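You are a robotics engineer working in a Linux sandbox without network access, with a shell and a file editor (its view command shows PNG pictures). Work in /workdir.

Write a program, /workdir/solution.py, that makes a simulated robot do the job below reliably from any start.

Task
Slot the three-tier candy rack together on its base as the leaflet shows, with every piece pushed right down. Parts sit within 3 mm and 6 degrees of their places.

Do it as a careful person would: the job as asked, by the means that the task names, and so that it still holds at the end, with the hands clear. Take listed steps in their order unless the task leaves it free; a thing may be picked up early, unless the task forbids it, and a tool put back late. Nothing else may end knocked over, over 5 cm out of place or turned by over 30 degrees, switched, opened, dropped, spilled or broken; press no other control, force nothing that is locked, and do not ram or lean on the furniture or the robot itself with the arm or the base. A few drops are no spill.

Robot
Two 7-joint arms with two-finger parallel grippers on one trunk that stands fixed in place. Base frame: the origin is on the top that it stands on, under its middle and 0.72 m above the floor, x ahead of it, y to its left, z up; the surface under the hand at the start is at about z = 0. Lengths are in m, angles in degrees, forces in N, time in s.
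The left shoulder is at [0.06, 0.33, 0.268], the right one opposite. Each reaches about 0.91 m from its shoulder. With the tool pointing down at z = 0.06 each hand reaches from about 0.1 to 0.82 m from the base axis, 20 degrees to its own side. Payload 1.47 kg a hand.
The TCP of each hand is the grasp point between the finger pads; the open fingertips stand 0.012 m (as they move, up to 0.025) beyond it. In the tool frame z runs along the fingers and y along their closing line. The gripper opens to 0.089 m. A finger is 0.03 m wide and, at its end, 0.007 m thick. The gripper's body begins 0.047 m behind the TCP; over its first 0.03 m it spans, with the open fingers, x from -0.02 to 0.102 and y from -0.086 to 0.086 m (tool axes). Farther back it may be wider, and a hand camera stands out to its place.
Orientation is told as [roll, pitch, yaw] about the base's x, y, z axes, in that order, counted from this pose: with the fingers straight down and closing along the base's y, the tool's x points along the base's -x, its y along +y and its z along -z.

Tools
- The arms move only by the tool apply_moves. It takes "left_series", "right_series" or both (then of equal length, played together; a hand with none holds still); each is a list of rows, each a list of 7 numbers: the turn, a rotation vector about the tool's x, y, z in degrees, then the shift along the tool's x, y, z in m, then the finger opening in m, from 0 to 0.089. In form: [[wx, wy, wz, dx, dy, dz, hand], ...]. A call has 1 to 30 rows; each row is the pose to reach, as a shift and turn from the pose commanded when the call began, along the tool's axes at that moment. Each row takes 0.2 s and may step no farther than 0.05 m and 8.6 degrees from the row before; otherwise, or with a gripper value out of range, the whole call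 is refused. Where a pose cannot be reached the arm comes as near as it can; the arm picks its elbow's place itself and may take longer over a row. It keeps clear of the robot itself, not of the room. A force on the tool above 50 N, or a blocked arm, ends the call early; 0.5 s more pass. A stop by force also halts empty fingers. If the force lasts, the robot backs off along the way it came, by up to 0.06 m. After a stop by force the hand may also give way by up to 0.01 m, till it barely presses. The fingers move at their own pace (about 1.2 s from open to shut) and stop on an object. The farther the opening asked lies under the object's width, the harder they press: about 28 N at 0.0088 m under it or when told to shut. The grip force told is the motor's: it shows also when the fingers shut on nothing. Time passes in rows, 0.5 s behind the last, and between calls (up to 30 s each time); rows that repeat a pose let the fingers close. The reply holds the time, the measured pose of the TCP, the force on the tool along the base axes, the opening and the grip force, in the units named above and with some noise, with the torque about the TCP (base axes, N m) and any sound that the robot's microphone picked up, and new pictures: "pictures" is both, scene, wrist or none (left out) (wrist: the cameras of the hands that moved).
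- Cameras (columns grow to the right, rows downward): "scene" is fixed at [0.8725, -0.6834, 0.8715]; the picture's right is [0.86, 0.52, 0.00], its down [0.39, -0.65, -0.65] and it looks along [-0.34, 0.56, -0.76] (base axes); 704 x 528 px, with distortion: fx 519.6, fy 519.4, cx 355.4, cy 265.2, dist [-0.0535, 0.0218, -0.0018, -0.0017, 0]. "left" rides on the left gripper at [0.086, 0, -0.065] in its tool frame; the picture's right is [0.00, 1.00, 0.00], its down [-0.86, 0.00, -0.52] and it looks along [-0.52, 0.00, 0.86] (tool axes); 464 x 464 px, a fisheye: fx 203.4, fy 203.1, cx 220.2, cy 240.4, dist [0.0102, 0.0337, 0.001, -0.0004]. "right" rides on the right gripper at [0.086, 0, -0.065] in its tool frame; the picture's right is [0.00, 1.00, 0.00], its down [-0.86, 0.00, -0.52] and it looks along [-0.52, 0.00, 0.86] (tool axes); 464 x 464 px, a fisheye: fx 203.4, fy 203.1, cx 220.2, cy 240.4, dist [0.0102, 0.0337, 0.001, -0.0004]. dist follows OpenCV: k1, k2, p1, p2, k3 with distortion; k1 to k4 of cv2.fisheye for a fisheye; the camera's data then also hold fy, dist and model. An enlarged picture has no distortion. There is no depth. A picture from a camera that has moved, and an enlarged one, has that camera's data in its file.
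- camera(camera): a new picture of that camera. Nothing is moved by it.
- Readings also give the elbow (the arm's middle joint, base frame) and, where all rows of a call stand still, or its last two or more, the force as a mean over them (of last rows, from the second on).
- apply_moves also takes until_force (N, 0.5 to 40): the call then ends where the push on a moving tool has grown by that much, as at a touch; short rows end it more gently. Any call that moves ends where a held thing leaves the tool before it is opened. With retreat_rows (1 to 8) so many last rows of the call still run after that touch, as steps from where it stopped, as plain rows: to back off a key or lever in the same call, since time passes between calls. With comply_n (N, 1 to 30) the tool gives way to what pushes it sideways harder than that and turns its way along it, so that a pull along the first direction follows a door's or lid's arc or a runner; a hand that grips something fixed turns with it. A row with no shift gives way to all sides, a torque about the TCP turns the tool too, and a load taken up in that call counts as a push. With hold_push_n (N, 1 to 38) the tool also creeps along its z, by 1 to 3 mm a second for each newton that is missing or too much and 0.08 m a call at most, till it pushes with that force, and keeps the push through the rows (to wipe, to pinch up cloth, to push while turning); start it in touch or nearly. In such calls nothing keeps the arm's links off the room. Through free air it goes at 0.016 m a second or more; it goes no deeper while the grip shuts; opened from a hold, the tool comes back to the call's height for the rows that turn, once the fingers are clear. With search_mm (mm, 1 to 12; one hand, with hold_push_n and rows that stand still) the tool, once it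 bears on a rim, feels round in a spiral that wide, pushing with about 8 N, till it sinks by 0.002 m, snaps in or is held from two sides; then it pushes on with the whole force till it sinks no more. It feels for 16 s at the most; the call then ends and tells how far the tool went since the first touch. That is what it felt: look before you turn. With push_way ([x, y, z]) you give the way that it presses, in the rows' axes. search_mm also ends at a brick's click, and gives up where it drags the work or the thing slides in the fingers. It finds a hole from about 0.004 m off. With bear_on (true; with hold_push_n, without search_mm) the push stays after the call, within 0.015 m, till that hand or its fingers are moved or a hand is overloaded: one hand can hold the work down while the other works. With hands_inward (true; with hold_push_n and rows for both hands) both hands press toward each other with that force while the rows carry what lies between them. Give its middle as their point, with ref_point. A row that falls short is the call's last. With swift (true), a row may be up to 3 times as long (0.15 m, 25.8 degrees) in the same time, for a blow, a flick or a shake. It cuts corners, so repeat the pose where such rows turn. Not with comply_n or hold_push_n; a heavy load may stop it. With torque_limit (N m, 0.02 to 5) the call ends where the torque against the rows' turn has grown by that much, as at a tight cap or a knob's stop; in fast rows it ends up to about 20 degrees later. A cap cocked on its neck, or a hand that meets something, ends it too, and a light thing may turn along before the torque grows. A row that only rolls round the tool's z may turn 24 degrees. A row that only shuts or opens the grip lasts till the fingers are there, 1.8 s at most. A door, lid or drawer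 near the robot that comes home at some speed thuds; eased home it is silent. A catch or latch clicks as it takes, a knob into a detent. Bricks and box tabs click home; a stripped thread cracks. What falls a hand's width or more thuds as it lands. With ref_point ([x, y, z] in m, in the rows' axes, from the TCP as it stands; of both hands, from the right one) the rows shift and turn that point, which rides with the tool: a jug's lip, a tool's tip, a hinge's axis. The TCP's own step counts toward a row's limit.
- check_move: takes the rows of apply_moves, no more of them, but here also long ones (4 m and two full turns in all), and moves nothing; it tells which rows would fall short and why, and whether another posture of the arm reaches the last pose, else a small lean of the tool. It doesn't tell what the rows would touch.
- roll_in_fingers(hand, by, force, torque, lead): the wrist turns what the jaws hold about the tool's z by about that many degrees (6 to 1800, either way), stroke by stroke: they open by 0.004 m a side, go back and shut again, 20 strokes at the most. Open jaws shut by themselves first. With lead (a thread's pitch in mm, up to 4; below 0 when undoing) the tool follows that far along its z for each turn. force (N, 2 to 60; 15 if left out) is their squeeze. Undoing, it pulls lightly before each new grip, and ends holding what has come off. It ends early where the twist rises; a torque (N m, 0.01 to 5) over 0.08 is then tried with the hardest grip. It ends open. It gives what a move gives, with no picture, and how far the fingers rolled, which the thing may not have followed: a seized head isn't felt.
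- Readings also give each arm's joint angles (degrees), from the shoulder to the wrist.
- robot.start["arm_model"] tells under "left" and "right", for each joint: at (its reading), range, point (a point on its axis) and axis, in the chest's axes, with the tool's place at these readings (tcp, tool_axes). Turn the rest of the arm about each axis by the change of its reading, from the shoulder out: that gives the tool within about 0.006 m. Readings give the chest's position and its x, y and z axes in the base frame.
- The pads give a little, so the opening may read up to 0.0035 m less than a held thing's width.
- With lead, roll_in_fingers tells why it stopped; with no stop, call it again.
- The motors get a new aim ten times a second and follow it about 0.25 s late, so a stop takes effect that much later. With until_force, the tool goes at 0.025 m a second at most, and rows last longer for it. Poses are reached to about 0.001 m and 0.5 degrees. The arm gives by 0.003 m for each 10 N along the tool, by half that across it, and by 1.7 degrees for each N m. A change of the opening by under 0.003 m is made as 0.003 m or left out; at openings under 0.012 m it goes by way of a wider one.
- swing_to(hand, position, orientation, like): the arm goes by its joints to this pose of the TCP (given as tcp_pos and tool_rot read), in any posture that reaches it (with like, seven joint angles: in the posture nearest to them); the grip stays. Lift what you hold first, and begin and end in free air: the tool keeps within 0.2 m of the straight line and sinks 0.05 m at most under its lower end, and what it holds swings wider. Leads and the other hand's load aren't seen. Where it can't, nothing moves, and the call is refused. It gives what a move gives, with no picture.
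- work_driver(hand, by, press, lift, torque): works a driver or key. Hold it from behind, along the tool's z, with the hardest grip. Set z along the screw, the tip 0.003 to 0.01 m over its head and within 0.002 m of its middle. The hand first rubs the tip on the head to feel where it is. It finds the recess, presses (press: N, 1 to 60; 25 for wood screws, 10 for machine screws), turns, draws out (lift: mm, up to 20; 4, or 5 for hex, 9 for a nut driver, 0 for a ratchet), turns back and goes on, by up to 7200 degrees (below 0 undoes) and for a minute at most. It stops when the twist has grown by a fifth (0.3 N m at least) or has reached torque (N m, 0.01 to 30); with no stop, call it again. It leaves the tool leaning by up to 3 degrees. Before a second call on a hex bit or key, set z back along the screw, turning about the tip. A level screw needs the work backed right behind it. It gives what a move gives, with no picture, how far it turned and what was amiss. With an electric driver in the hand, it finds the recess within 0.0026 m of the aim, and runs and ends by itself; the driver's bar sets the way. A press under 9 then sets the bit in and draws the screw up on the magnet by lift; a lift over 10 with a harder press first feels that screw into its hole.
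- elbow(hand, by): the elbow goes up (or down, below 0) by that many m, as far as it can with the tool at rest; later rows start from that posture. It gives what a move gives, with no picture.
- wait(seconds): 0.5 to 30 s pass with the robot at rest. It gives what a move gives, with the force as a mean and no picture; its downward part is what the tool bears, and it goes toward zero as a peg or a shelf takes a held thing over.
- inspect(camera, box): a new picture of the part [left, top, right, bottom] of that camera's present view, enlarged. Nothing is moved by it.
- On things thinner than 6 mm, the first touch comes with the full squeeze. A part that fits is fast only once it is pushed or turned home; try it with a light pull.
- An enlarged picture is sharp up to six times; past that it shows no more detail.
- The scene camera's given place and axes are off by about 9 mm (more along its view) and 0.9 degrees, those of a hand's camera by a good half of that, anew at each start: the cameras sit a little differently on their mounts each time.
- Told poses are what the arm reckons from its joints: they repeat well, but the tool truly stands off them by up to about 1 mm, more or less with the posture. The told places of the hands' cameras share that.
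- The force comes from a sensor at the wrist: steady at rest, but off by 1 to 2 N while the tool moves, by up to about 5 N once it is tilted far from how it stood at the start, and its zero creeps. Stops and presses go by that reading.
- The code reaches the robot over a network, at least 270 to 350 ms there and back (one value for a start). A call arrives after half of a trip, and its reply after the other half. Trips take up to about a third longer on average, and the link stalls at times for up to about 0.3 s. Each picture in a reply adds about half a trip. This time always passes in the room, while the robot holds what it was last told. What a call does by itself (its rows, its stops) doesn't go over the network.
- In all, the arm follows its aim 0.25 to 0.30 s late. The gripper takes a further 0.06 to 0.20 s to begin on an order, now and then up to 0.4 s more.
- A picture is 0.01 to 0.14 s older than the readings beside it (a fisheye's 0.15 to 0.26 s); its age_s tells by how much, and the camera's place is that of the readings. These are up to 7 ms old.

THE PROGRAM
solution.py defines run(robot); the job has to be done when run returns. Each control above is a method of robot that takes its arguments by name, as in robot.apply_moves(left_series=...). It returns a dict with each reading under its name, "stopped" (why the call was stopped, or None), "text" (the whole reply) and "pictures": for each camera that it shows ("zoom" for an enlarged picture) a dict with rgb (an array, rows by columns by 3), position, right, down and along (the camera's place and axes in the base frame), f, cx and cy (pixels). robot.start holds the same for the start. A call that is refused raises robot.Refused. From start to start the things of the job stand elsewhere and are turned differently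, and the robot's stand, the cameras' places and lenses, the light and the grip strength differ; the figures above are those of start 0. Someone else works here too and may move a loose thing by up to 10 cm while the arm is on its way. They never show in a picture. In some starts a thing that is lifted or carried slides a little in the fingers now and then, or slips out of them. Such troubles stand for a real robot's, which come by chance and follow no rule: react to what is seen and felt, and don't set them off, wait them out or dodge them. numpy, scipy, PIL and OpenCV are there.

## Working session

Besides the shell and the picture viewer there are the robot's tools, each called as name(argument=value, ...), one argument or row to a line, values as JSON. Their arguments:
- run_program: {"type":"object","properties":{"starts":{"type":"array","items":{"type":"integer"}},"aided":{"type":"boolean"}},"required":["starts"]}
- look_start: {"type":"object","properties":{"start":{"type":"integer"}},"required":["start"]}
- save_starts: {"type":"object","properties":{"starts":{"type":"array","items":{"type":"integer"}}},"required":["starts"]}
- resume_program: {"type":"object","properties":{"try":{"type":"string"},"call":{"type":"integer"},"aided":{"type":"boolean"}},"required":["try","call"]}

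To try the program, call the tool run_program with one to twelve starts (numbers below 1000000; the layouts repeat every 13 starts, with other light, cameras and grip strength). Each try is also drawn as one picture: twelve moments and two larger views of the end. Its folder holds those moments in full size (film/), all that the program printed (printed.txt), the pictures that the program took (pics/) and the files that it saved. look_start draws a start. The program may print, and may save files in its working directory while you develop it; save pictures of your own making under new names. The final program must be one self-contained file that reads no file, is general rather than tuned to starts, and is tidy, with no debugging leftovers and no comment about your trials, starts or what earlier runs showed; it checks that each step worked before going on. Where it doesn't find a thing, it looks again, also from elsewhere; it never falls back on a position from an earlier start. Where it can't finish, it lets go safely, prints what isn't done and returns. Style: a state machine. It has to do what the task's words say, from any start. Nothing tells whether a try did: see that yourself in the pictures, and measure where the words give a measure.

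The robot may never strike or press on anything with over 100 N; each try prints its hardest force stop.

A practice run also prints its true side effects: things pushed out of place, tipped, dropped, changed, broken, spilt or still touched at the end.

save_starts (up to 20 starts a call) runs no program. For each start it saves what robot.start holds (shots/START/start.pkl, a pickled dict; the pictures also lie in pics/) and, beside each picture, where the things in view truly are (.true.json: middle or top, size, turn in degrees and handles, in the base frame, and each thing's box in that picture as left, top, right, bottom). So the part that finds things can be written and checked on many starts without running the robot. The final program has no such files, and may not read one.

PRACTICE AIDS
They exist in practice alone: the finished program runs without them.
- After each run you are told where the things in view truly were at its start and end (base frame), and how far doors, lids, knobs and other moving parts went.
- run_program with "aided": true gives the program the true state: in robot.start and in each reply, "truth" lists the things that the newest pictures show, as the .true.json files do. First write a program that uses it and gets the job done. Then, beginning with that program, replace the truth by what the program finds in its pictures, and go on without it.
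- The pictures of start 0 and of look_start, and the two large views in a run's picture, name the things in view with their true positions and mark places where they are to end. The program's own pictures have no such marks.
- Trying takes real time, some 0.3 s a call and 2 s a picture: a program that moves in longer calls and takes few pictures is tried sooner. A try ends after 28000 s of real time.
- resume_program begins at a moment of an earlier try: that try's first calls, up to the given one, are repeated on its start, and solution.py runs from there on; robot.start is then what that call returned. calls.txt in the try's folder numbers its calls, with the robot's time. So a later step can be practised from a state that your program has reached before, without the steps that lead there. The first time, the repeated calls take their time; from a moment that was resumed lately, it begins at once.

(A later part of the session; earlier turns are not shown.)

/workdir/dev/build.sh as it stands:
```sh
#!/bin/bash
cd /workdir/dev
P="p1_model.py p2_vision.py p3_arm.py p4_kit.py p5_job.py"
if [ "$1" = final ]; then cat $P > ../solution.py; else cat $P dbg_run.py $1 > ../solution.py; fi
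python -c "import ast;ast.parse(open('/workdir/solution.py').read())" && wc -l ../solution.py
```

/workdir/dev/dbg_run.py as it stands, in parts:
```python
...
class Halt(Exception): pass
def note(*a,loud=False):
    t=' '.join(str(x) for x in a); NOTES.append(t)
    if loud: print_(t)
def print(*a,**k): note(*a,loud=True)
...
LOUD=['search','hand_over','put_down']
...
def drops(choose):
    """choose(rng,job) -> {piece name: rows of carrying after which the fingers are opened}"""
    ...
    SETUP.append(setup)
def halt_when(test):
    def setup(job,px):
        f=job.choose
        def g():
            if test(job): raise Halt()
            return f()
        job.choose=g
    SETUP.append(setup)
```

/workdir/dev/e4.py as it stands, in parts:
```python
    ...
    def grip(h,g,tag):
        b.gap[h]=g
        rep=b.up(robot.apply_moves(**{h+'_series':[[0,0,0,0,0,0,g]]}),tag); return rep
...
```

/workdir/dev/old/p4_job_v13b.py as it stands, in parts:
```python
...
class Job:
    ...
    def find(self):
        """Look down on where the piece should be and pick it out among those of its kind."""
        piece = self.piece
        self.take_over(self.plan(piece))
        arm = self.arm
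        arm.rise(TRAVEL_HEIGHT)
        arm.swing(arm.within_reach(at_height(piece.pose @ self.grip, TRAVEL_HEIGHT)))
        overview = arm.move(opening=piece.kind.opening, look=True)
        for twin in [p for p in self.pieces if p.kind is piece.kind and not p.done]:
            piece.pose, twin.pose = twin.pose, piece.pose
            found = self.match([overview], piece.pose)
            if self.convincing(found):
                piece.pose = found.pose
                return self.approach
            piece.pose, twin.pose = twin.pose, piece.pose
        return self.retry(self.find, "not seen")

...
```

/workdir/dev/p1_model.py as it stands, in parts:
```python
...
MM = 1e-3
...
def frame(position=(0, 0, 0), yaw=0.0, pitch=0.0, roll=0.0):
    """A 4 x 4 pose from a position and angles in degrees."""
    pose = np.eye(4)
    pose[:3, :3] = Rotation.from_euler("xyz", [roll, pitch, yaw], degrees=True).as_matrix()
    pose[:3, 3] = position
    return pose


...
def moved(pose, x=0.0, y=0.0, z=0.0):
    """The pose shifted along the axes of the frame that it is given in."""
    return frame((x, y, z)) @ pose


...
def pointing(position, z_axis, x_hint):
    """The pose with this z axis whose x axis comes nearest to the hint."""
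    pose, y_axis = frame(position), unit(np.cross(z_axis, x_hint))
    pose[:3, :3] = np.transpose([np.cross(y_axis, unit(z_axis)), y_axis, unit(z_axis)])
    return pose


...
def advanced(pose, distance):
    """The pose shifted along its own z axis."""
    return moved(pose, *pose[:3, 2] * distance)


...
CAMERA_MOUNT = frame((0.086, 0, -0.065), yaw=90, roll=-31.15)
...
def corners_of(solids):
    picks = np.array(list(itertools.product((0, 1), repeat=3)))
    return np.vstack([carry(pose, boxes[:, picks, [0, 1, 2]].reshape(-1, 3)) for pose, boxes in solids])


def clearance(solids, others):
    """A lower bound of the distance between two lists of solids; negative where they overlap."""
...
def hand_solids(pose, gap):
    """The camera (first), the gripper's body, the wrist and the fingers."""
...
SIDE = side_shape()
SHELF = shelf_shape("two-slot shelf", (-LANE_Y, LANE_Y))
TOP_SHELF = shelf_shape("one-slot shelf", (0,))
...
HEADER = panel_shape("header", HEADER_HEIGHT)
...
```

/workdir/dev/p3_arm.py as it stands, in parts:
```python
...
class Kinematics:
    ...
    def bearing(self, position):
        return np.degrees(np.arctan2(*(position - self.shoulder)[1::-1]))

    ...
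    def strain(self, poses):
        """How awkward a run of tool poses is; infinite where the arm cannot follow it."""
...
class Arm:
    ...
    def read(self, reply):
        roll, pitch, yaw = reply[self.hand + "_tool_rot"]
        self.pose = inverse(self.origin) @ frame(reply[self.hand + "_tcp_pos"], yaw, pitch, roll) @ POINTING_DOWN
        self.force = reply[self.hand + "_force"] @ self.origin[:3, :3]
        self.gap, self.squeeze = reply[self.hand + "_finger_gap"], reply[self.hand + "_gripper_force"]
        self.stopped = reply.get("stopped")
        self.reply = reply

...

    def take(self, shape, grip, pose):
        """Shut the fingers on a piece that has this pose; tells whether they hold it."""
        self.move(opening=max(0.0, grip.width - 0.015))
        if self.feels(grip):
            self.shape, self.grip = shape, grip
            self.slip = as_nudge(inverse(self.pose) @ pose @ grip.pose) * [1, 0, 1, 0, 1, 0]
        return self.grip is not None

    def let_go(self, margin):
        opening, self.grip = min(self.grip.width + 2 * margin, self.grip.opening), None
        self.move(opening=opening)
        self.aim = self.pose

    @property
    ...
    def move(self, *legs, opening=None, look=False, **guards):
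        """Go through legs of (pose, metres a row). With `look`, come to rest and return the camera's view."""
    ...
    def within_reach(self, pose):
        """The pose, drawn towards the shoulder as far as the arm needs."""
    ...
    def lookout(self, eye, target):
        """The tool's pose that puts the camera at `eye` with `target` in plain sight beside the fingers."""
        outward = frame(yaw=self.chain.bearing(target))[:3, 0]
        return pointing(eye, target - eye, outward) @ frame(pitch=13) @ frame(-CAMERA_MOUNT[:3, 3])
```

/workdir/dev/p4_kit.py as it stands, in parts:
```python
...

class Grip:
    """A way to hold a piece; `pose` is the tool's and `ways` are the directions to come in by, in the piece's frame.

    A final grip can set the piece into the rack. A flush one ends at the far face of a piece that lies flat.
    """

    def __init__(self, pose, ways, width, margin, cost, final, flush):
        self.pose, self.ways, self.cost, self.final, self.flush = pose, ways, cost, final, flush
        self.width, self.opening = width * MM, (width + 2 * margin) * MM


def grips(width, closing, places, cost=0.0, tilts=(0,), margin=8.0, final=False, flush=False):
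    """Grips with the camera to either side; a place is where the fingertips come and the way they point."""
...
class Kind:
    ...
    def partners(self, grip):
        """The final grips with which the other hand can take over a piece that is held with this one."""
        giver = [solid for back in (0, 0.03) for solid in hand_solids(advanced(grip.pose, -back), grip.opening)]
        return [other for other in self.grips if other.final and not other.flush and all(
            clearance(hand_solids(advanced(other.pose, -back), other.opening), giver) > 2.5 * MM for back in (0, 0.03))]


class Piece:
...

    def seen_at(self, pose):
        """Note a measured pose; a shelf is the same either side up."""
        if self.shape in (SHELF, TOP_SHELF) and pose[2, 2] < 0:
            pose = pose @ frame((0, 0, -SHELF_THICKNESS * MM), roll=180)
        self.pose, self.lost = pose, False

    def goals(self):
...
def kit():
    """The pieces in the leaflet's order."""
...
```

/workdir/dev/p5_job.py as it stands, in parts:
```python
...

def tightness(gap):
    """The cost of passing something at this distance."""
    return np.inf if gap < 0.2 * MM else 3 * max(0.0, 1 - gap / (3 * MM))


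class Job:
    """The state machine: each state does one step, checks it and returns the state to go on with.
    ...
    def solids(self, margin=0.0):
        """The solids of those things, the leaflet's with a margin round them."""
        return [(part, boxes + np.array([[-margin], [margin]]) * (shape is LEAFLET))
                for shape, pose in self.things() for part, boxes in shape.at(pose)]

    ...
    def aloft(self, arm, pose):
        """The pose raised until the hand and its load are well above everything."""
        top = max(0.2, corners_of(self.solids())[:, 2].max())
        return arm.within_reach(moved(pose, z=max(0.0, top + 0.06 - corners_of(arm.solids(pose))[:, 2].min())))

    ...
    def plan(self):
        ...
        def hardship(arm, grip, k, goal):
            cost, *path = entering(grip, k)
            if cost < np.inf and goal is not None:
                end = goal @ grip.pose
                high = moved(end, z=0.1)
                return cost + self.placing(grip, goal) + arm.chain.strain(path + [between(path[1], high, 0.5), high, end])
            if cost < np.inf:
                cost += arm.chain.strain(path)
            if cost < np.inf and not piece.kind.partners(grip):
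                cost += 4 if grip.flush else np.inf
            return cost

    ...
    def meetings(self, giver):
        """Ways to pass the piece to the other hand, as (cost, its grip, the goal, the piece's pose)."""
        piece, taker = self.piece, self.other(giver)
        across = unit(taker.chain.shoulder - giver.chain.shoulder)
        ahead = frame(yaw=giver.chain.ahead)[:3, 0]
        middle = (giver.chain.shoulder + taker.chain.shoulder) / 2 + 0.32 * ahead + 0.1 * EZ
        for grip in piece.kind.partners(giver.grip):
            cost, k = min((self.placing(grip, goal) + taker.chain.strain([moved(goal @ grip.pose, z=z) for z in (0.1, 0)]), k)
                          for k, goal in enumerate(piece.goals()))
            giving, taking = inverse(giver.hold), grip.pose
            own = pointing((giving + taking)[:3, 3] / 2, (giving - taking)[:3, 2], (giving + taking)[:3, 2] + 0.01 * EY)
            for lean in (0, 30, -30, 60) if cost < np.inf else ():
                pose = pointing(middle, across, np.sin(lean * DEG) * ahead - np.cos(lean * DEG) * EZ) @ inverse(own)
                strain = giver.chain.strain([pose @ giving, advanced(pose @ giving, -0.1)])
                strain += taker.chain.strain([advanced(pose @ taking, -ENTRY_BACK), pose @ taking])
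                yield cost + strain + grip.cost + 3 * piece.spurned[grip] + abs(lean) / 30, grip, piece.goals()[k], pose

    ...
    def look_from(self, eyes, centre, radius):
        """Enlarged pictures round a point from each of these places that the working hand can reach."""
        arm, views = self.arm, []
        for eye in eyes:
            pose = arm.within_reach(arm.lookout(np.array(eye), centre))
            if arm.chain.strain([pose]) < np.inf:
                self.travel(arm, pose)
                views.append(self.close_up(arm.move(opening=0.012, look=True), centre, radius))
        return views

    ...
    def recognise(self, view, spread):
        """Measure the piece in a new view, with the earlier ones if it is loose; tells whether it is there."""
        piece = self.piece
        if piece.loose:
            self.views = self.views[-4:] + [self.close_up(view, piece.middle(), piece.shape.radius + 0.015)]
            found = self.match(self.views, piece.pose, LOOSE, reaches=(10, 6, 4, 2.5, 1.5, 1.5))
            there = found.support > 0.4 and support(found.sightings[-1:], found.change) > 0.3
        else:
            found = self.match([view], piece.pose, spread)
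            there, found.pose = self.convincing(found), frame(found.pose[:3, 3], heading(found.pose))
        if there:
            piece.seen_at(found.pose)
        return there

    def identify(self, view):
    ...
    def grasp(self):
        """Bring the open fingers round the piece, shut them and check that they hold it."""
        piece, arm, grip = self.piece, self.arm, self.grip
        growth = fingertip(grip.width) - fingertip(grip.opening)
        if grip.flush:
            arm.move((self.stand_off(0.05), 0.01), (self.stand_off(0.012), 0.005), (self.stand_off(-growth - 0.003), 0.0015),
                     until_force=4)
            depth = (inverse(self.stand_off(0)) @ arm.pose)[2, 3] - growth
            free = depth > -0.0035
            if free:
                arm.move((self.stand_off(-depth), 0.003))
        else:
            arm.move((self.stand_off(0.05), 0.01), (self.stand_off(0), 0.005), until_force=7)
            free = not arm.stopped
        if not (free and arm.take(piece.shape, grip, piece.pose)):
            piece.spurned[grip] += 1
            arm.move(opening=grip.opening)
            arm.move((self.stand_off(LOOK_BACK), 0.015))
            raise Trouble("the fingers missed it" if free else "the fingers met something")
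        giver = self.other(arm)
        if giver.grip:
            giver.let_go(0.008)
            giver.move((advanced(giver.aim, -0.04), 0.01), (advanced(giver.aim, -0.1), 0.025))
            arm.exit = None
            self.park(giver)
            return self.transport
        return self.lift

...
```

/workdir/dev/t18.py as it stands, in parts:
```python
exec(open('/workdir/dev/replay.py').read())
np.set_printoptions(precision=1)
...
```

View /tmp/m.png

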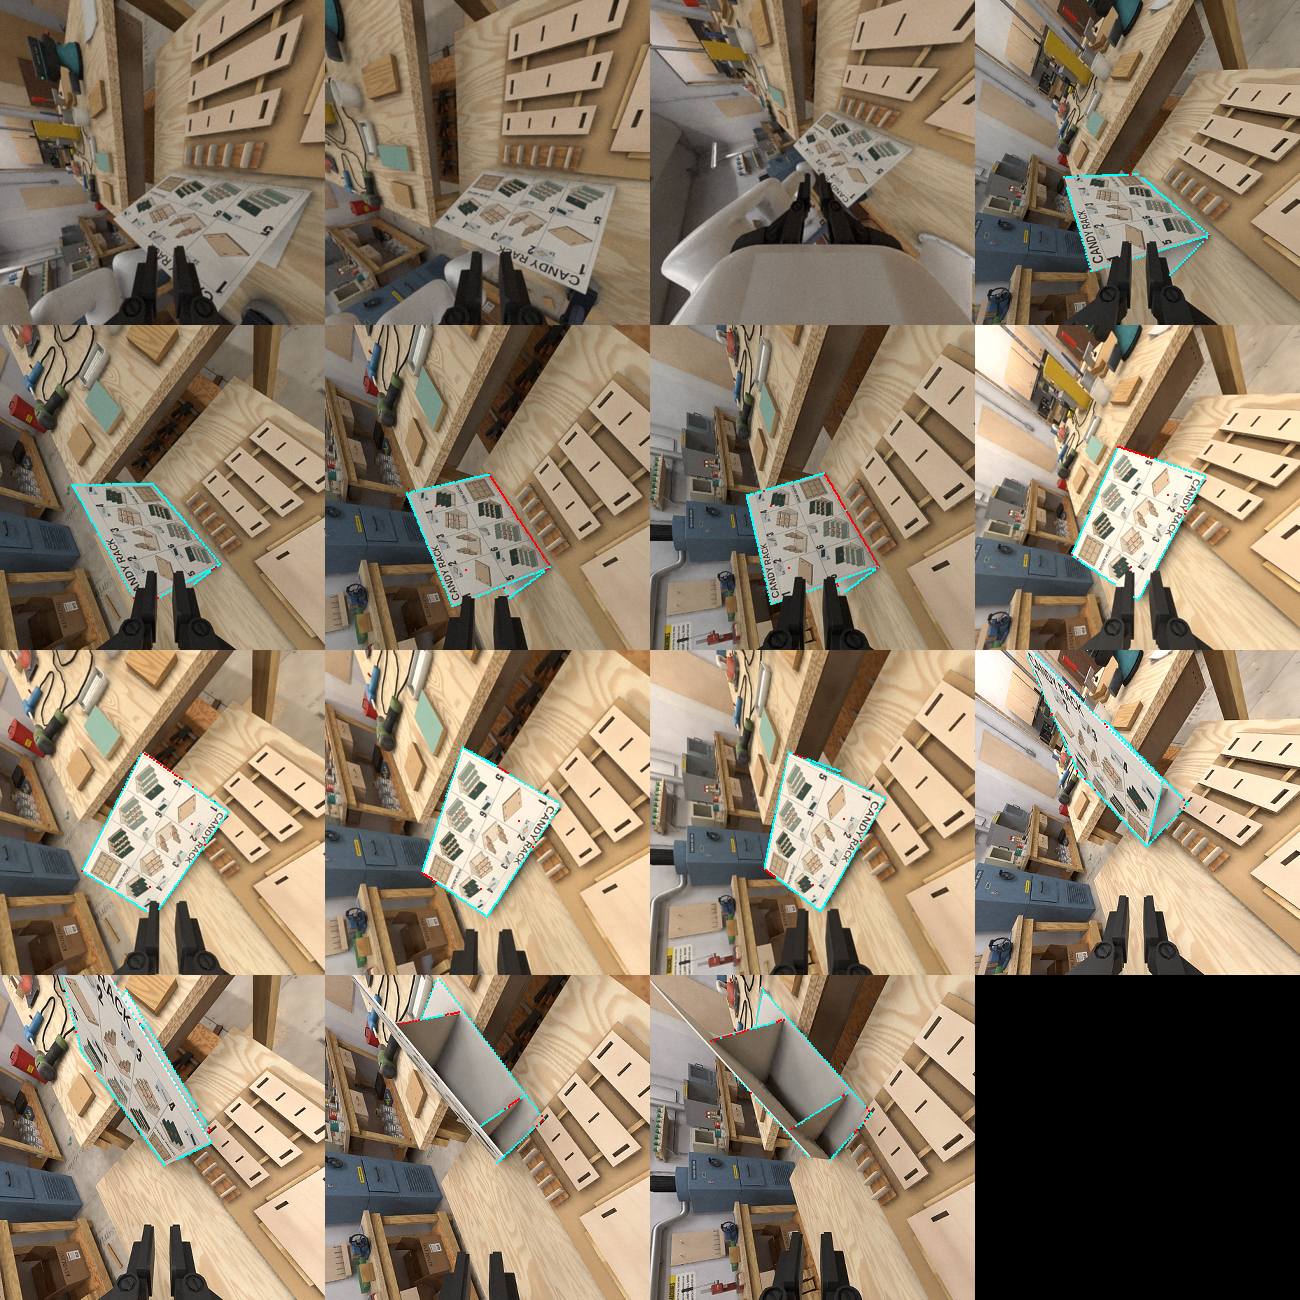

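```bash
cd /workdir/dev; cat > ed.py <<'E'
def sub(f,a,b,n=1):
    s=open('/workdir/dev/'+f).read(); assert s.count(a)>=1,(f,a); open('/workdir/dev/'+f,'w').write(s.replace(a,b,n))
E
python - <<'E'
from ed import sub
sub('p4_kit.py','''        """The final grips with which the other hand can take over a piece that is held with this one."""
        giver = [solid for back in (0, 0.03) for solid in hand_solids(advanced(grip.pose, -back), grip.opening)]
        return [other for other in self.grips if other.final and not other.flush and all(
            clearance(hand_solids(advanced(other.pose, -back), other.opening), giver) > 2.5 * MM for back in (0, 0.03))]
''','''        """The final grips with which the other hand can take over a piece held with this one, and at what cost."""
        giver = [solid for back, gap in ((0, grip.width), (0, grip.opening), (0.03, grip.opening))
                 for solid in hand_solids(advanced(grip.pose, -back), gap)]
        gaps = {other: min(clearance(hand_solids(advanced(other.pose, -back), other.opening), giver) for back in (0, 0.025))
                for other in self.grips if other.final and not other.flush}
        return {other: other.cost + tightness(gap / 5) for other, gap in gaps.items() if gap > 3.5 * MM}
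''')
sub('p4_kit.py','''class Grip:''','''def tightness(gap):
    """The cost of passing something at this distance."""
    return np.inf if gap < 0.2 * MM else 3 * max(0.0, 1 - gap / (3 * MM))


class Grip:''')
sub('p5_job.py','''def tightness(gap):
    """The cost of passing something at this distance."""
    return np.inf if gap < 0.2 * MM else 3 * max(0.0, 1 - gap / (3 * MM))


''','')
sub('p5_job.py','''            if cost < np.inf and not piece.kind.partners(grip):
                cost += 4 if grip.flush else np.inf
''','''            if cost < np.inf:
                cost += min(piece.kind.partners(grip).values(), default=10 if grip.flush else np.inf)
''')
sub('p5_job.py','for grip in piece.kind.partners(giver.grip):','for grip, nearness in piece.kind.partners(giver.grip).items():')
sub('p5_job.py','yield cost + strain + grip.cost + 3','yield cost + strain + nearness + 3')
sub('p3_arm.py','''        outward = frame(yaw=self.chain.bearing(target))[:3, 0]
        return pointing(eye, target - eye, outward) @ frame(pitch=13) @ frame(-CAMERA_MOUNT[:3, 3])
''','''        outward = frame(yaw=self.chain.bearing(eye))[:3, 0]
        for inward, turn in itertools.product((0, 0.04, 0.08, 0.12), (0, 30, -30)):
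            place = eye - inward * outward
            pose = pointing(place, target - place, outward) @ frame(yaw=turn) @ frame(pitch=8) @ frame(-CAMERA_MOUNT[:3, 3])
            if self.chain.strain([pose]) < 5:
                return pose
        return None
''')
sub('p3_arm.py','''beside the fingers."""''','''beside the fingers, if any."""''')
sub('p5_job.py','''            pose = arm.within_reach(arm.lookout(np.array(eye), centre))
            if arm.chain.strain([pose]) < np.inf:
''','''            pose = arm.lookout(np.array(eye), centre)
            if pose is not None:
''')
sub('p3_arm.py','''        self.move(opening=max(0.0, grip.width - 0.015))
''','''        self.set_fingers(max(0.0, grip.width - 0.015))
''')
sub('p3_arm.py','''        self.move(opening=opening)
        self.aim = self.pose
''','''        self.set_fingers(opening)
        self.aim = self.pose
''')
sub('p3_arm.py','''    def take(self''','''    def set_fingers(self, opening):
        self.opening = opening
        for _ in range(2):
            self.read(self.robot.apply_moves(**{self.hand + "_series": [[0.0] * 6 + [float(opening)]]}, pictures="none"))
            if not self.stopped:
                break
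            self.aim = self.pose

    def take(self''')
sub('p5_job.py','''            arm.move(opening=grip.opening)
''','''            arm.set_fingers(grip.opening)
''')
sub('p5_job.py','''        top = max(0.2, corners_of(self.solids())[:, 2].max())''','''        top = max(0.25 if self.leaflet is None else 0.2, corners_of(self.solids())[:, 2].max())''')
E
cat > /tmp/b.py <<'E'
exec(open('/workdir/dev/replay.py').read())
P=kit()
for p in (P[0],P[2],P[5],P[8],P[9]):
    k=p.kind; seen=set()
    for i,g in enumerate(k.grips):
        if not g.flush and len(g.ways)>1: continue
        if g.final and not g.flush: continue
        if g.flush and not g.final and g.pose[1,2]<0: continue
        if g.flush and g.final and len(g.ways)>1: continue
        if g.pose[0,3]<-0.001: continue
        pa=k.partners(g); b=min(pa,key=pa.get) if pa else None
        print(p.name[:7],i,'w%d/%d'%(g.width/MM,g.opening/MM),(g.pose[:3,3]/MM).round(),'z',g.pose[:3,2].round(),'x',g.pose[:3,0].round(),'n',len(pa),(k.grips.index(b),round(pa[b],1)) if pa else '')
E
python /tmp/b.py | sed 's/\. / /g; s/\.\]/]/g; s/  */ /g; s/-0 /0 /g'
```

```text
left si 22 w9/25 [ 8 0 -2] z [0 0 1] x [1 0 0] n 18 (8, 0.0)
left si 23 w9/25 [ 8 0 -2] z [0 0 1] x [-1 0 0] n 18 (8, 0.0)
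left si 42 w9/25 [112 0 20] z [-1 0 0] x [0 0 1] n 17 (8, 0.0)
left si 43 w9/25 [112 0 20] z [-1 0 0] x [ 0 0 -1] n 18 (8, 0.0)
left si 48 w30/38 [ 62 -20 68] z [0 1 0] x [0 0 1] n 12 (8, 0.4)
left si 49 w30/38 [ 62 -20 68] z [0 1 0] x [ 0 0 -1] n 12 (8, 0.4)
left si 52 w30/38 [ 0 -20 92] z [0 1 0] x [0 0 1] n 8 (14, 2.0)
left si 53 w30/38 [ 0 -20 92] z [0 1 0] x [ 0 0 -1] n 8 (14, 2.0)
left si 64 w30/44 [ 65 -20 -18] z [0 1 0] x [0 0 1] n 18 (8, 0.0)
left si 65 w30/44 [ 65 -20 -18] z [0 1 0] x [ 0 0 -1] n 18 (8, 0.0)
shelf 1 34 w55/71 [ 0 0 12] z [ 0 0 -1] x [-1 0 0] n 0 
shelf 1 35 w55/71 [ 0 0 12] z [ 0 0 -1] x [1 0 0] n 0 
shelf 1 54 w55/71 [45 0 12] z [ 0 0 -1] x [-1 0 0] n 0 
shelf 1 55 w55/71 [45 0 12] z [ 0 0 -1] x [1 0 0] n 1 (10, np.float64(3.1))
shelf 1 64 w55/61 [ 0 0 12] z [ 0 0 -1] x [-1 0 0] n 0 
shelf 1 65 w55/61 [ 0 0 12] z [ 0 0 -1] x [1 0 0] n 0 
shelf 1 84 w55/61 [45 0 12] z [ 0 0 -1] x [-1 0 0] n 0 
shelf 1 85 w55/61 [45 0 12] z [ 0 0 -1] x [1 0 0] n 1 (10, np.float64(3.1))
shelf 1 104 w9/25 [ 0 32 -4] z [ 0 -1 0] x [1 0 0] n 14 (14, 1.5)
shelf 1 105 w9/25 [ 0 32 -4] z [ 0 -1 0] x [-1 0 0] n 14 (25, 1.5)
shelf 1 110 w9/25 [ 0 -32 -4] z [0 1 0] x [-1 0 0] n 14 (24, 1.5)
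shelf 1 111 w9/25 [ 0 -32 -4] z [0 1 0] x [1 0 0] n 14 (14, 1.5)
shelf 1 116 w9/25 [60 32 -4] z [ 0 -1 0] x [1 0 0] n 20 (4, 0.0)
shelf 1 117 w9/25 [60 32 -4] z [ 0 -1 0] x [-1 0 0] n 18 (4, 0.0)
shelf 1 122 w9/25 [ 60 -32 -4] z [0 1 0] x [-1 0 0] n 18 (4, 0.0)
shelf 1 123 w9/25 [ 60 -32 -4] z [0 1 0] x [1 0 0] n 20 (4, 0.0)
shelf 1 128 w9/25 [124 0 -4] z [-1 0 0] x [ 0 -1 0] n 28 (4, 0.0)
shelf 1 129 w9/25 [124 0 -4] z [-1 0 0] x [0 1 0] n 28 (4, 0.0)
lip 1 32 w6/22 [ 0 0 -2] z [0 0 1] x [1 0 0] n 18 (2, 0.0)
lip 1 33 w6/22 [ 0 0 -2] z [0 0 1] x [-1 0 0] n 18 (2, 0.0)
lip 1 42 w6/22 [60 0 -2] z [0 0 1] x [1 0 0] n 18 (2, 0.0)
lip 1 43 w6/22 [60 0 -2] z [0 0 1] x [-1 0 0] n 18 (2, 0.0)
lip 1 52 w6/22 [122 0 44] z [-1 0 0] x [0 0 1] n 17 (2, 0.0)
lip 1 53 w6/22 [122 0 44] z [-1 0 0] x [ 0 0 -1] n 18 (2, 0.0)
lip 1 80 w75/89 [ 0 -14 38] z [0 1 0] x [-1 0 0] n 8 (8, 1.5)
lip 1 81 w75/89 [ 0 -14 38] z [0 1 0] x [1 0 0] n 8 (8, 1.5)
lip 1 84 w75/89 [ 25 -14 38] z [0 1 0] x [-1 0 0] n 6 (8, 1.1)
lip 1 85 w75/89 [ 25 -14 38] z [0 1 0] x [1 0 0] n 6 (8, 1.1)
lip 1 88 w75/89 [ 50 -14 38] z [0 1 0] x [-1 0 0] n 12 (2, 0.0)
lip 1 89 w75/89 [ 50 -14 38] z [0 1 0] x [1 0 0] n 12 (2, 0.0)
lip 1 92 w75/89 [ 75 -14 38] z [0 1 0] x [-1 0 0] n 12 (2, 0.0)
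lip 1 93 w75/89 [ 75 -14 38] z [0 1 0] x [1 0 0] n 12 (2, 0.0)
lip 1 100 w15/17 [112 -22 -6] z [0 1 0] x [0 0 1] n 18 (2, 0.0)
lip 1 101 w15/17 [112 -22 -6] z [0 1 0] x [ 0 0 -1] n 18 (2, 0.0)
header 32 w6/22 [ 0 0 -2] z [0 0 1] x [1 0 0] n 18 (2, 0.0)
header 33 w6/22 [ 0 0 -2] z [0 0 1] x [-1 0 0] n 18 (2, 0.0)
header 42 w6/22 [60 0 -2] z [0 0 1] x [1 0 0] n 18 (2, 0.0)
header 43 w6/22 [60 0 -2] z [0 0 1] x [-1 0 0] n 18 (2, 0.0)
header 52 w6/22 [122 0 62] z [-1 0 0] x [0 0 1] n 17 (2, 0.0)
header 53 w6/22 [122 0 62] z [-1 0 0] x [ 0 0 -1] n 18 (2, 0.0)
header 72 w15/17 [112 -22 -6] z [0 1 0] x [0 0 1] n 18 (2, 0.0)
header 73 w15/17 [112 -22 -6] z [0 1 0] x [ 0 0 -1] n 18 (2, 0.0)
divider 44 w6/22 [ 0 0 -21] z [0 0 1] x [1 0 0] n 12 (18, np.float64(3.9))
divider 45 w6/22 [ 0 0 -21] z [0 0 1] x [-1 0 0] n 12 (18, np.float64(3.9))
divider 56 w6/22 [37 0 12] z [-1 0 0] x [0 0 1] n 7 (20, 1.9)
divider 57 w6/22 [37 0 12] z [-1 0 0] x [ 0 0 -1] n 8 (20, 1.9)
divider 60 w52/66 [ 0 -19 9] z [0 1 0] x [0 0 1] n 6 (6, 1.0)
divider 61 w52/66 [ 0 -19 9] z [0 1 0] x [ 0 0 -1] n 6 (6, 1.0)
divider 64 w52/66 [ 0 -19 -2] z [0 1 0] x [0 0 1] n 22 (6, 1.0)
divider 65 w52/66 [ 0 -19 -2] z [0 1 0] x [ 0 0 -1] n 22 (6, 1.0)
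divider 68 w52/66 [ 0 -19 20] z [0 1 0] x [0 0 1] n 2 (6, 1.0)
divider 69 w52/66 [ 0 -19 20] z [0 1 0] x [ 0 0 -1] n 2 (6, 1.0)
divider 76 w26/40 [ 30 -22 13] z [0 1 0] x [-1 0 0] n 8 (20, 2.0)
divider 77 w26/40 [ 30 -22 13] z [0 1 0] x [1 0 0] n 8 (20, 1.8)
divider 80 w34/48 [ 0 -21 9] z [0 1 0] x [-1 0 0] n 0 
divider 81 w34/48 [ 0 -21 9] z [0 1 0] x [1 0 0] n 0 
divider 88 w34/48 [ 10 -21 9] z [0 1 0] x [-1 0 0] n 0 
divider 89 w34/48 [ 10 -21 9] z [0 1 0] x [1 0 0] n 0 
divider 92 w52/57 [ 0 -19 9] z [0 1 0] x [0 0 1] n 6 (6, 1.0)
divider 93 w52/57 [ 0 -19 9] z [0 1 0] x [ 0 0 -1] n 6 (6, 1.0)
divider 96 w52/57 [ 0 -19 -2] z [0 1 0] x [0 0 1] n 22 (6, 1.0)
divider 97 w52/57 [ 0 -19 -2] z [0 1 0] x [ 0 0 -1] n 22 (6, 1.0)
divider 100 w52/57 [ 0 -19 20] z [0 1 0] x [0 0 1] n 2 (6, 1.0)
divider 101 w52/57 [ 0 -19 20] z [0 1 0] x [ 0 0 -1] n 2 (6, 1.0)
divider 108 w26/31 [ 30 -22 13] z [0 1 0] x [-1 0 0] n 8 (20, 2.0)
divider 109 w26/31 [ 30 -22 13] z [0 1 0] x [1 0 0] n 8 (20, 1.8)
divider 112 w34/39 [ 0 -21 9] z [0 1 0] x [-1 0 0] n 0 
divider 113 w34/39 [ 0 -21 9] z [0 1 0] x [1 0 0] n 0 
divider 120 w34/39 [ 10 -21 9] z [0 1 0] x [-1 0 0] n 0 
divider 121 w34/39 [ 10 -21 9] z [0 1 0] x [1 0 0] n 0 
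```

```bash
cd /workdir/dev; python - <<'E'
from ed import sub
sub('p4_kit.py','''    def seen_at(self, pose):
        """Note a measured pose; a shelf is the same either side up."""''','''    def found_at(self, pose):
        """Note where a lost piece has turned up; a shelf is the same either side up."""''')
sub('p4_kit.py','''        self.pose, self.lost = pose, False
''','''        self.pose, self.lost, self.loose = pose, False, True
''')
sub('p5_job.py','''            piece.seen_at(found.pose)
        return there''','''            piece.pose = found.pose
        return there''')
sub('p5_job.py','''                piece.seen_at(found.pose)
                piece.loose, self.views = True, views
''','''                piece.found_at(found.pose)
                self.views = views
''')
sub('dbg_run.py','''def halt_when(test):''','''def skip_failures():
    def setup(job,px):
        def g():
            p=job.piece; note('   FAILED',p.name if p else None,loud=True)
            if p is None or p.shape in (SIDE,SHELF,TOP_SHELF): raise Halt()
            for a in job.arms:
                if a.grip: raise Halt()
            if not p.lost: raise Halt()
            p.done=True; p.pose=moved(p.pose,z=-0.4); job.piece=None
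            return job.choose
        job.give_up=g
    SETUP.append(setup)
def halt_when(test):''')
E
cat > x2.py <<'E'
drops(lambda rng,job:{p.name:int(rng.integers(8,36)) for p in job.pieces if rng.random()<(0.12 if p.shape is SIDE else 0.5 if p.shape is HEADER else 0.28)})
skip_failures()
LOUD[:]=['scout']
E
./build.sh x2.py
```

```text
1853 ../solution.py
```

run_program(
  starts=[15,16,17,18,19,20,21,22,23,24,25,26],
  aided=true,
)

```text
start 15: the program ran to its end; ended at 670 s after 291 calls; force stops 2, the hardest at 62 N; side effects: candy header is still touched; picture: runs/018_start15/film.png
truly, at the start (base frame, m): stepped rack side middle [0.214, -0.15, 0.083], turned 45.0 degrees; stepped rack side middle [0.177, -0.113, 0.083], turned 45.0 degrees; slotted rack shelf middle [0.779, 0.134, 0.029], turned 45.0 degrees; slotted rack shelf middle [0.658, 0.254, 0.029], turned 45.0 degrees; slotted rack shelf middle [0.718, 0.194, 0.029], turned 45.0 degrees; rack lip middle [0.361, -0.297, 0.052], turned 45.0 degrees; rack lip middle [0.324, -0.26, 0.052], turned 45.0 degrees; rack lip middle [0.287, -0.223, 0.052], turned 45.0 degrees; rack header middle [0.25, -0.187, 0.07], turned 45.0 degrees; lane divider middle [0.536, 0.246, 0.033], turned 135.0 degrees; lane divider middle [0.569, 0.279, 0.033], turned 135.0 degrees; lane divider middle [0.601, 0.311, 0.033], turned 135.0 degrees; lane divider middle [0.634, 0.344, 0.033], turned 135.0 degrees; lane divider middle [0.666, 0.376, 0.033], turned 135.0 degrees; candy rack leaflet middle [0.495, 0.484, 0.133], turned 46.0 degrees; candy rack base middle [0.481, 0.007, 0.022], turned 45.0 degrees
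truly, at the end (base frame, m): stepped rack side middle [0.41, -0.062, 0.084], turned 135.0 degrees; stepped rack side middle [0.551, 0.079, 0.084], turned 135.0 degrees; slotted rack shelf middle [0.48, 0.009, 0.109], turned 45.0 degrees; slotted rack shelf middle [0.524, -0.036, 0.084], turned 45.0 degrees; slotted rack shelf middle [0.436, 0.052, 0.134], turned 45.0 degrees; rack lip middle [0.546, -0.057, 0.067], turned 45.0 degrees; rack lip middle [0.502, -0.013, 0.092], turned 45.0 degrees; rack lip middle [0.458, 0.031, 0.117], turned 45.0 degrees; rack header middle [0.441, 0.01, 0.22], turned -45.0 degrees; lane divider middle [0.493, -0.074, 0.1], turned -76.0 degrees; lane divider middle [0.568, 0.279, 0.033], turned 135.0 degrees; lane divider middle [0.601, 0.312, 0.033], turned 135.0 degrees; lane divider middle [0.633, 0.344, 0.033], turned 135.0 degrees; lane divider middle [0.666, 0.377, 0.033], turned 135.0 degrees; candy rack base middle [0.48, 0.008, 0.022], turned 45.0 degrees; rack jig board middle [0.481, 0.007, 0.023], turned 45.0 degrees
18 scout  72.5 leaflet [-382.1  344.8  237.2] [-180.   -0.   91.] cpu 10.0
   DROP 198 lift header tool at [ -25.3 -299.7  242.6]
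header: it slipped out of the fingers
   REFUSED swing_to search header it found no way there; nothing moved
header: it found no way there; nothing moved
   REFUSED swing_to search header it found no way there; nothing moved
header: it found no way there; nothing moved
   REFUSED swing_to search header it found no way there; nothing moved
header: it found no way there; nothing moved
   REFUSED swing_to search header it found no way there; nothing moved
header: it found no way there; nothing moved
   REFUSED swing_to search header it found no way there; nothing moved
header: it found no way there; nothing moved
   REFUSED swing_to search header it found no way there; nothing moved
header: it found no way there; nothing moved
   REFUSED swing_to search header it found no way there; nothing moved
header: it found no way there; nothing moved
   REFUSED swing_to search header it found no way there; nothing moved
header: it found no way there; nothing moved
   FAILED header
   DROP 218 transport divider 1 tool at [ 75.1 -33.2 190.4]
divider 1: it slipped out of the fingers
   MOVED 220 search divider 1 lane divider to [ 69.6 -48.6  71. ] -30 81 by 332
   MOVED 243 grasp divider 1 rack header to [ -25.9 -303.9   41. ] 90 0 by 4
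divider 1: the right arm cannot follow its path
divider 1: the right arm cannot follow its path
divider 1: the right arm cannot follow its path
divider 1: the right arm cannot follow its path
divider 1: the right arm cannot follow its path
divider 1: the right arm cannot follow its path
divider 1: the right arm cannot follow its path
divider 1: the right arm cannot follow its path
   FAILED divider 1
halt

start 16: the program ran to its end; ended at 402 s after 156 calls; force stops 0; side effects: none; picture: runs/018_start16/film.png
truly, at the start (base frame, m): stepped rack side middle [0.457, -0.355, 0.083], turned 90.0 degrees; stepped rack side middle [0.405, -0.355, 0.083], turned 90.0 degrees; slotted rack shelf middle [0.656, 0.245, 0.029], turned 90.0 degrees; slotted rack shelf middle [0.486, 0.245, 0.029], turned 90.0 degrees; slotted rack shelf middle [0.571, 0.245, 0.029], turned 90.0 degrees; rack lip middle [0.665, -0.355, 0.052], turned 90.0 degrees; rack lip middle [0.613, -0.355, 0.052], turned 90.0 degrees; rack lip middle [0.561, -0.355, 0.052], turned 90.0 degrees; rack header middle [0.509, -0.355, 0.07], turned 90.0 degrees; lane divider middle [0.405, 0.153, 0.033], turned 180.0 degrees; lane divider middle [0.405, 0.199, 0.033], turned 180.0 degrees; lane divider middle [0.405, 0.245, 0.033], turned 180.0 degrees; lane divider middle [0.405, 0.291, 0.033], turned 180.0 degrees; lane divider middle [0.405, 0.337, 0.033], turned 180.0 degrees; candy rack leaflet middle [0.227, 0.277, 0.133], turned 88.0 degrees; candy rack base middle [0.535, -0.055, 0.022], turned 90.0 degrees
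truly, at the end (base frame, m): stepped rack side middle [0.535, -0.155, 0.084], turned 180.0 degrees; stepped rack side middle [0.535, 0.045, 0.084], turned 180.0 degrees; slotted rack shelf middle [0.535, -0.055, 0.109], turned 90.0 degrees; slotted rack shelf middle [0.597, -0.055, 0.084], turned 90.0 degrees; slotted rack shelf middle [0.473, -0.055, 0.134], turned 90.0 degrees; rack lip middle [0.707, -0.131, 0.015], turned 90.0 degrees; rack lip middle [0.613, -0.355, 0.052], turned 90.0 degrees; rack lip middle [0.561, -0.355, 0.052], turned 90.0 degrees; rack header middle [0.509, -0.355, 0.07], turned 90.0 degrees; lane divider middle [0.405, 0.153, 0.033], turned 180.0 degrees; lane divider middle [0.405, 0.199, 0.033], turned 180.0 degrees; lane divider middle [0.405, 0.245, 0.033], turned 180.0 degrees; lane divider middle [0.405, 0.291, 0.033], turned 180.0 degrees; lane divider middle [0.405, 0.337, 0.033], turned 180.0 degrees; painted trim middle [0.37, 0.76, 0.189], turned -90.0 degrees; routing template middle [0.22, 0.76, 0.189], turned -90.0 degrees
17 scout  73.9 leaflet [-211.2  328.5  -26.9] [ 0. -0. 88.] true-est [-1.2  1.3 30.5] tilt 0 cpu 7.5
   DROP 132 transport lip 1 tool at [ 94.8   0.4 219.5]
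lip 1: it slipped out of the fingers
   MOVED 134 search lip 1 rack lip to [172. -76. -14.] 90 108 by 231
lip 1: no hand can get at it
lip 1: no hand can get at it
lip 1: no hand can get at it
lip 1: no hand can get at it
lip 1: no hand can get at it
lip 1: no hand can get at it
lip 1: no hand can get at it
lip 1: no hand can get at it
   FAILED lip 1
halt

start 17: the program ran to its end; ended at 1287 s after 577 calls; force stops 0; side effects: none; picture: runs/018_start17/film.png
truly, at the start (base frame, m): stepped rack side middle [0.457, -0.355, 0.083], turned 90.0 degrees; stepped rack side middle [0.405, -0.355, 0.083], turned 90.0 degrees; slotted rack shelf middle [0.656, 0.245, 0.029], turned 90.0 degrees; slotted rack shelf middle [0.486, 0.245, 0.029], turned 90.0 degrees; slotted rack shelf middle [0.571, 0.245, 0.029], turned 90.0 degrees; rack lip middle [0.665, -0.355, 0.052], turned 90.0 degrees; rack lip middle [0.613, -0.355, 0.052], turned 90.0 degrees; rack lip middle [0.561, -0.355, 0.052], turned 90.0 degrees; rack header middle [0.509, -0.355, 0.07], turned 90.0 degrees; lane divider middle [0.405, 0.153, 0.033], turned 180.0 degrees; lane divider middle [0.405, 0.199, 0.033], turned 180.0 degrees; lane divider middle [0.405, 0.245, 0.033], turned 180.0 degrees; lane divider middle [0.405, 0.291, 0.033], turned 180.0 degrees; lane divider middle [0.405, 0.337, 0.033], turned 180.0 degrees; candy rack base middle [0.535, -0.055, 0.022], turned 90.0 degrees; candy rack leaflet middle [0.23, 0.291, 0.133], turned 90.0 degrees
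truly, at the end (base frame, m): stepped rack side middle [0.537, -0.156, 0.084], turned 180.0 degrees; stepped rack side middle [0.537, 0.044, 0.084], turned 180.0 degrees; slotted rack shelf middle [0.537, -0.056, 0.109], turned 90.0 degrees; slotted rack shelf middle [0.599, -0.056, 0.084], turned 90.0 degrees; slotted rack shelf middle [0.574, 0.244, 0.029], turned 90.0 degrees; rack lip middle [0.666, -0.356, 0.052], turned 90.0 degrees; rack lip middle [0.614, -0.356, 0.052], turned 90.0 degrees; rack lip middle [0.562, -0.356, 0.052], turned 90.0 degrees; rack header middle [0.51, -0.355, 0.07], turned 90.0 degrees; lane divider middle [0.408, 0.153, 0.033], turned 180.0 degrees; lane divider middle [0.408, 0.199, 0.033], turned 180.0 degrees; lane divider middle [0.408, 0.245, 0.033], turned 180.0 degrees; lane divider middle [0.409, 0.291, 0.033], turned 180.0 degrees; lane divider middle [0.409, 0.337, 0.033], turned 180.0 degrees; orange t-shirt middle [0.233, -0.578, 0.044], its own corners (two of the hem, then the upper outer ends) [[0.327, -0.57, 0.003], [0.223, -0.596, 0.002], [0.314, -0.449, 0.012], [0.302, -0.637, 0.001]], the middle of its top edge [0.123, -0.546, 0.005], 12% lying open; candy rack leaflet middle [0.265, 0.241, 0.133], turned 85.0 degrees
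18 scout  69.7 leaflet [-209.9  347.9  -27.3] [ 1. -0. 90.] true-est [ 0.  -1.8 30.5] tilt 0 cpu 7.4
   DROP 99 align shelf 2 tool at [  0.4   0.4 123.3]
shelf 2: it slipped out of the fingers
   MOVED 101 search shelf 2 slotted rack shelf to [ 0.  0. 80.] 90 0 by 67
   MOVED 181 search shelf 2 candy rack leaflet to [-296.  335.  104.] 89 0 by 14
shelf 2: the left arm met something on its way
   MOVED 262 search shelf 2 candy rack leaflet to [-281.  313.  104.] 87 0 by 27
shelf 2: the left arm met something on its way
   MOVED 343 search shelf 2 candy rack leaflet to [-272.  302.  104.] 85 0 by 14
shelf 2: the left arm met something on its way
   MOVED 424 search shelf 2 slotted rack shelf to [ 39. 299.   0.] 90 0 by 3
   MOVED 424 search shelf 2 lane divider to [-126.  346.    4.] 180 0 by 4
   MOVED 424 search shelf 2 lane divider to [-126.  392.    4.] 180 0 by 4
   MOVED 424 search shelf 2 candy rack leaflet to [-269.  296.  104.] 85 0 by 7
shelf 2: the left arm met something on its way
shelf 2: the left arm met something on its way
   REFUSED swing_to search shelf 2 it found no way there; nothing moved
shelf 2: it found no way there; nothing moved
   REFUSED swing_to search shelf 2 it found no way there; nothing moved
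shelf 2: it found no way there; nothing moved
   REFUSED swing_to search shelf 2 it found no way there; nothing moved
shelf 2: it found no way there; nothing moved
   FAILED shelf 2
halt

start 18: the program ran to its end; ended at 247 s after 102 calls; force stops 0; side effects: none; picture: runs/018_start18/film.png
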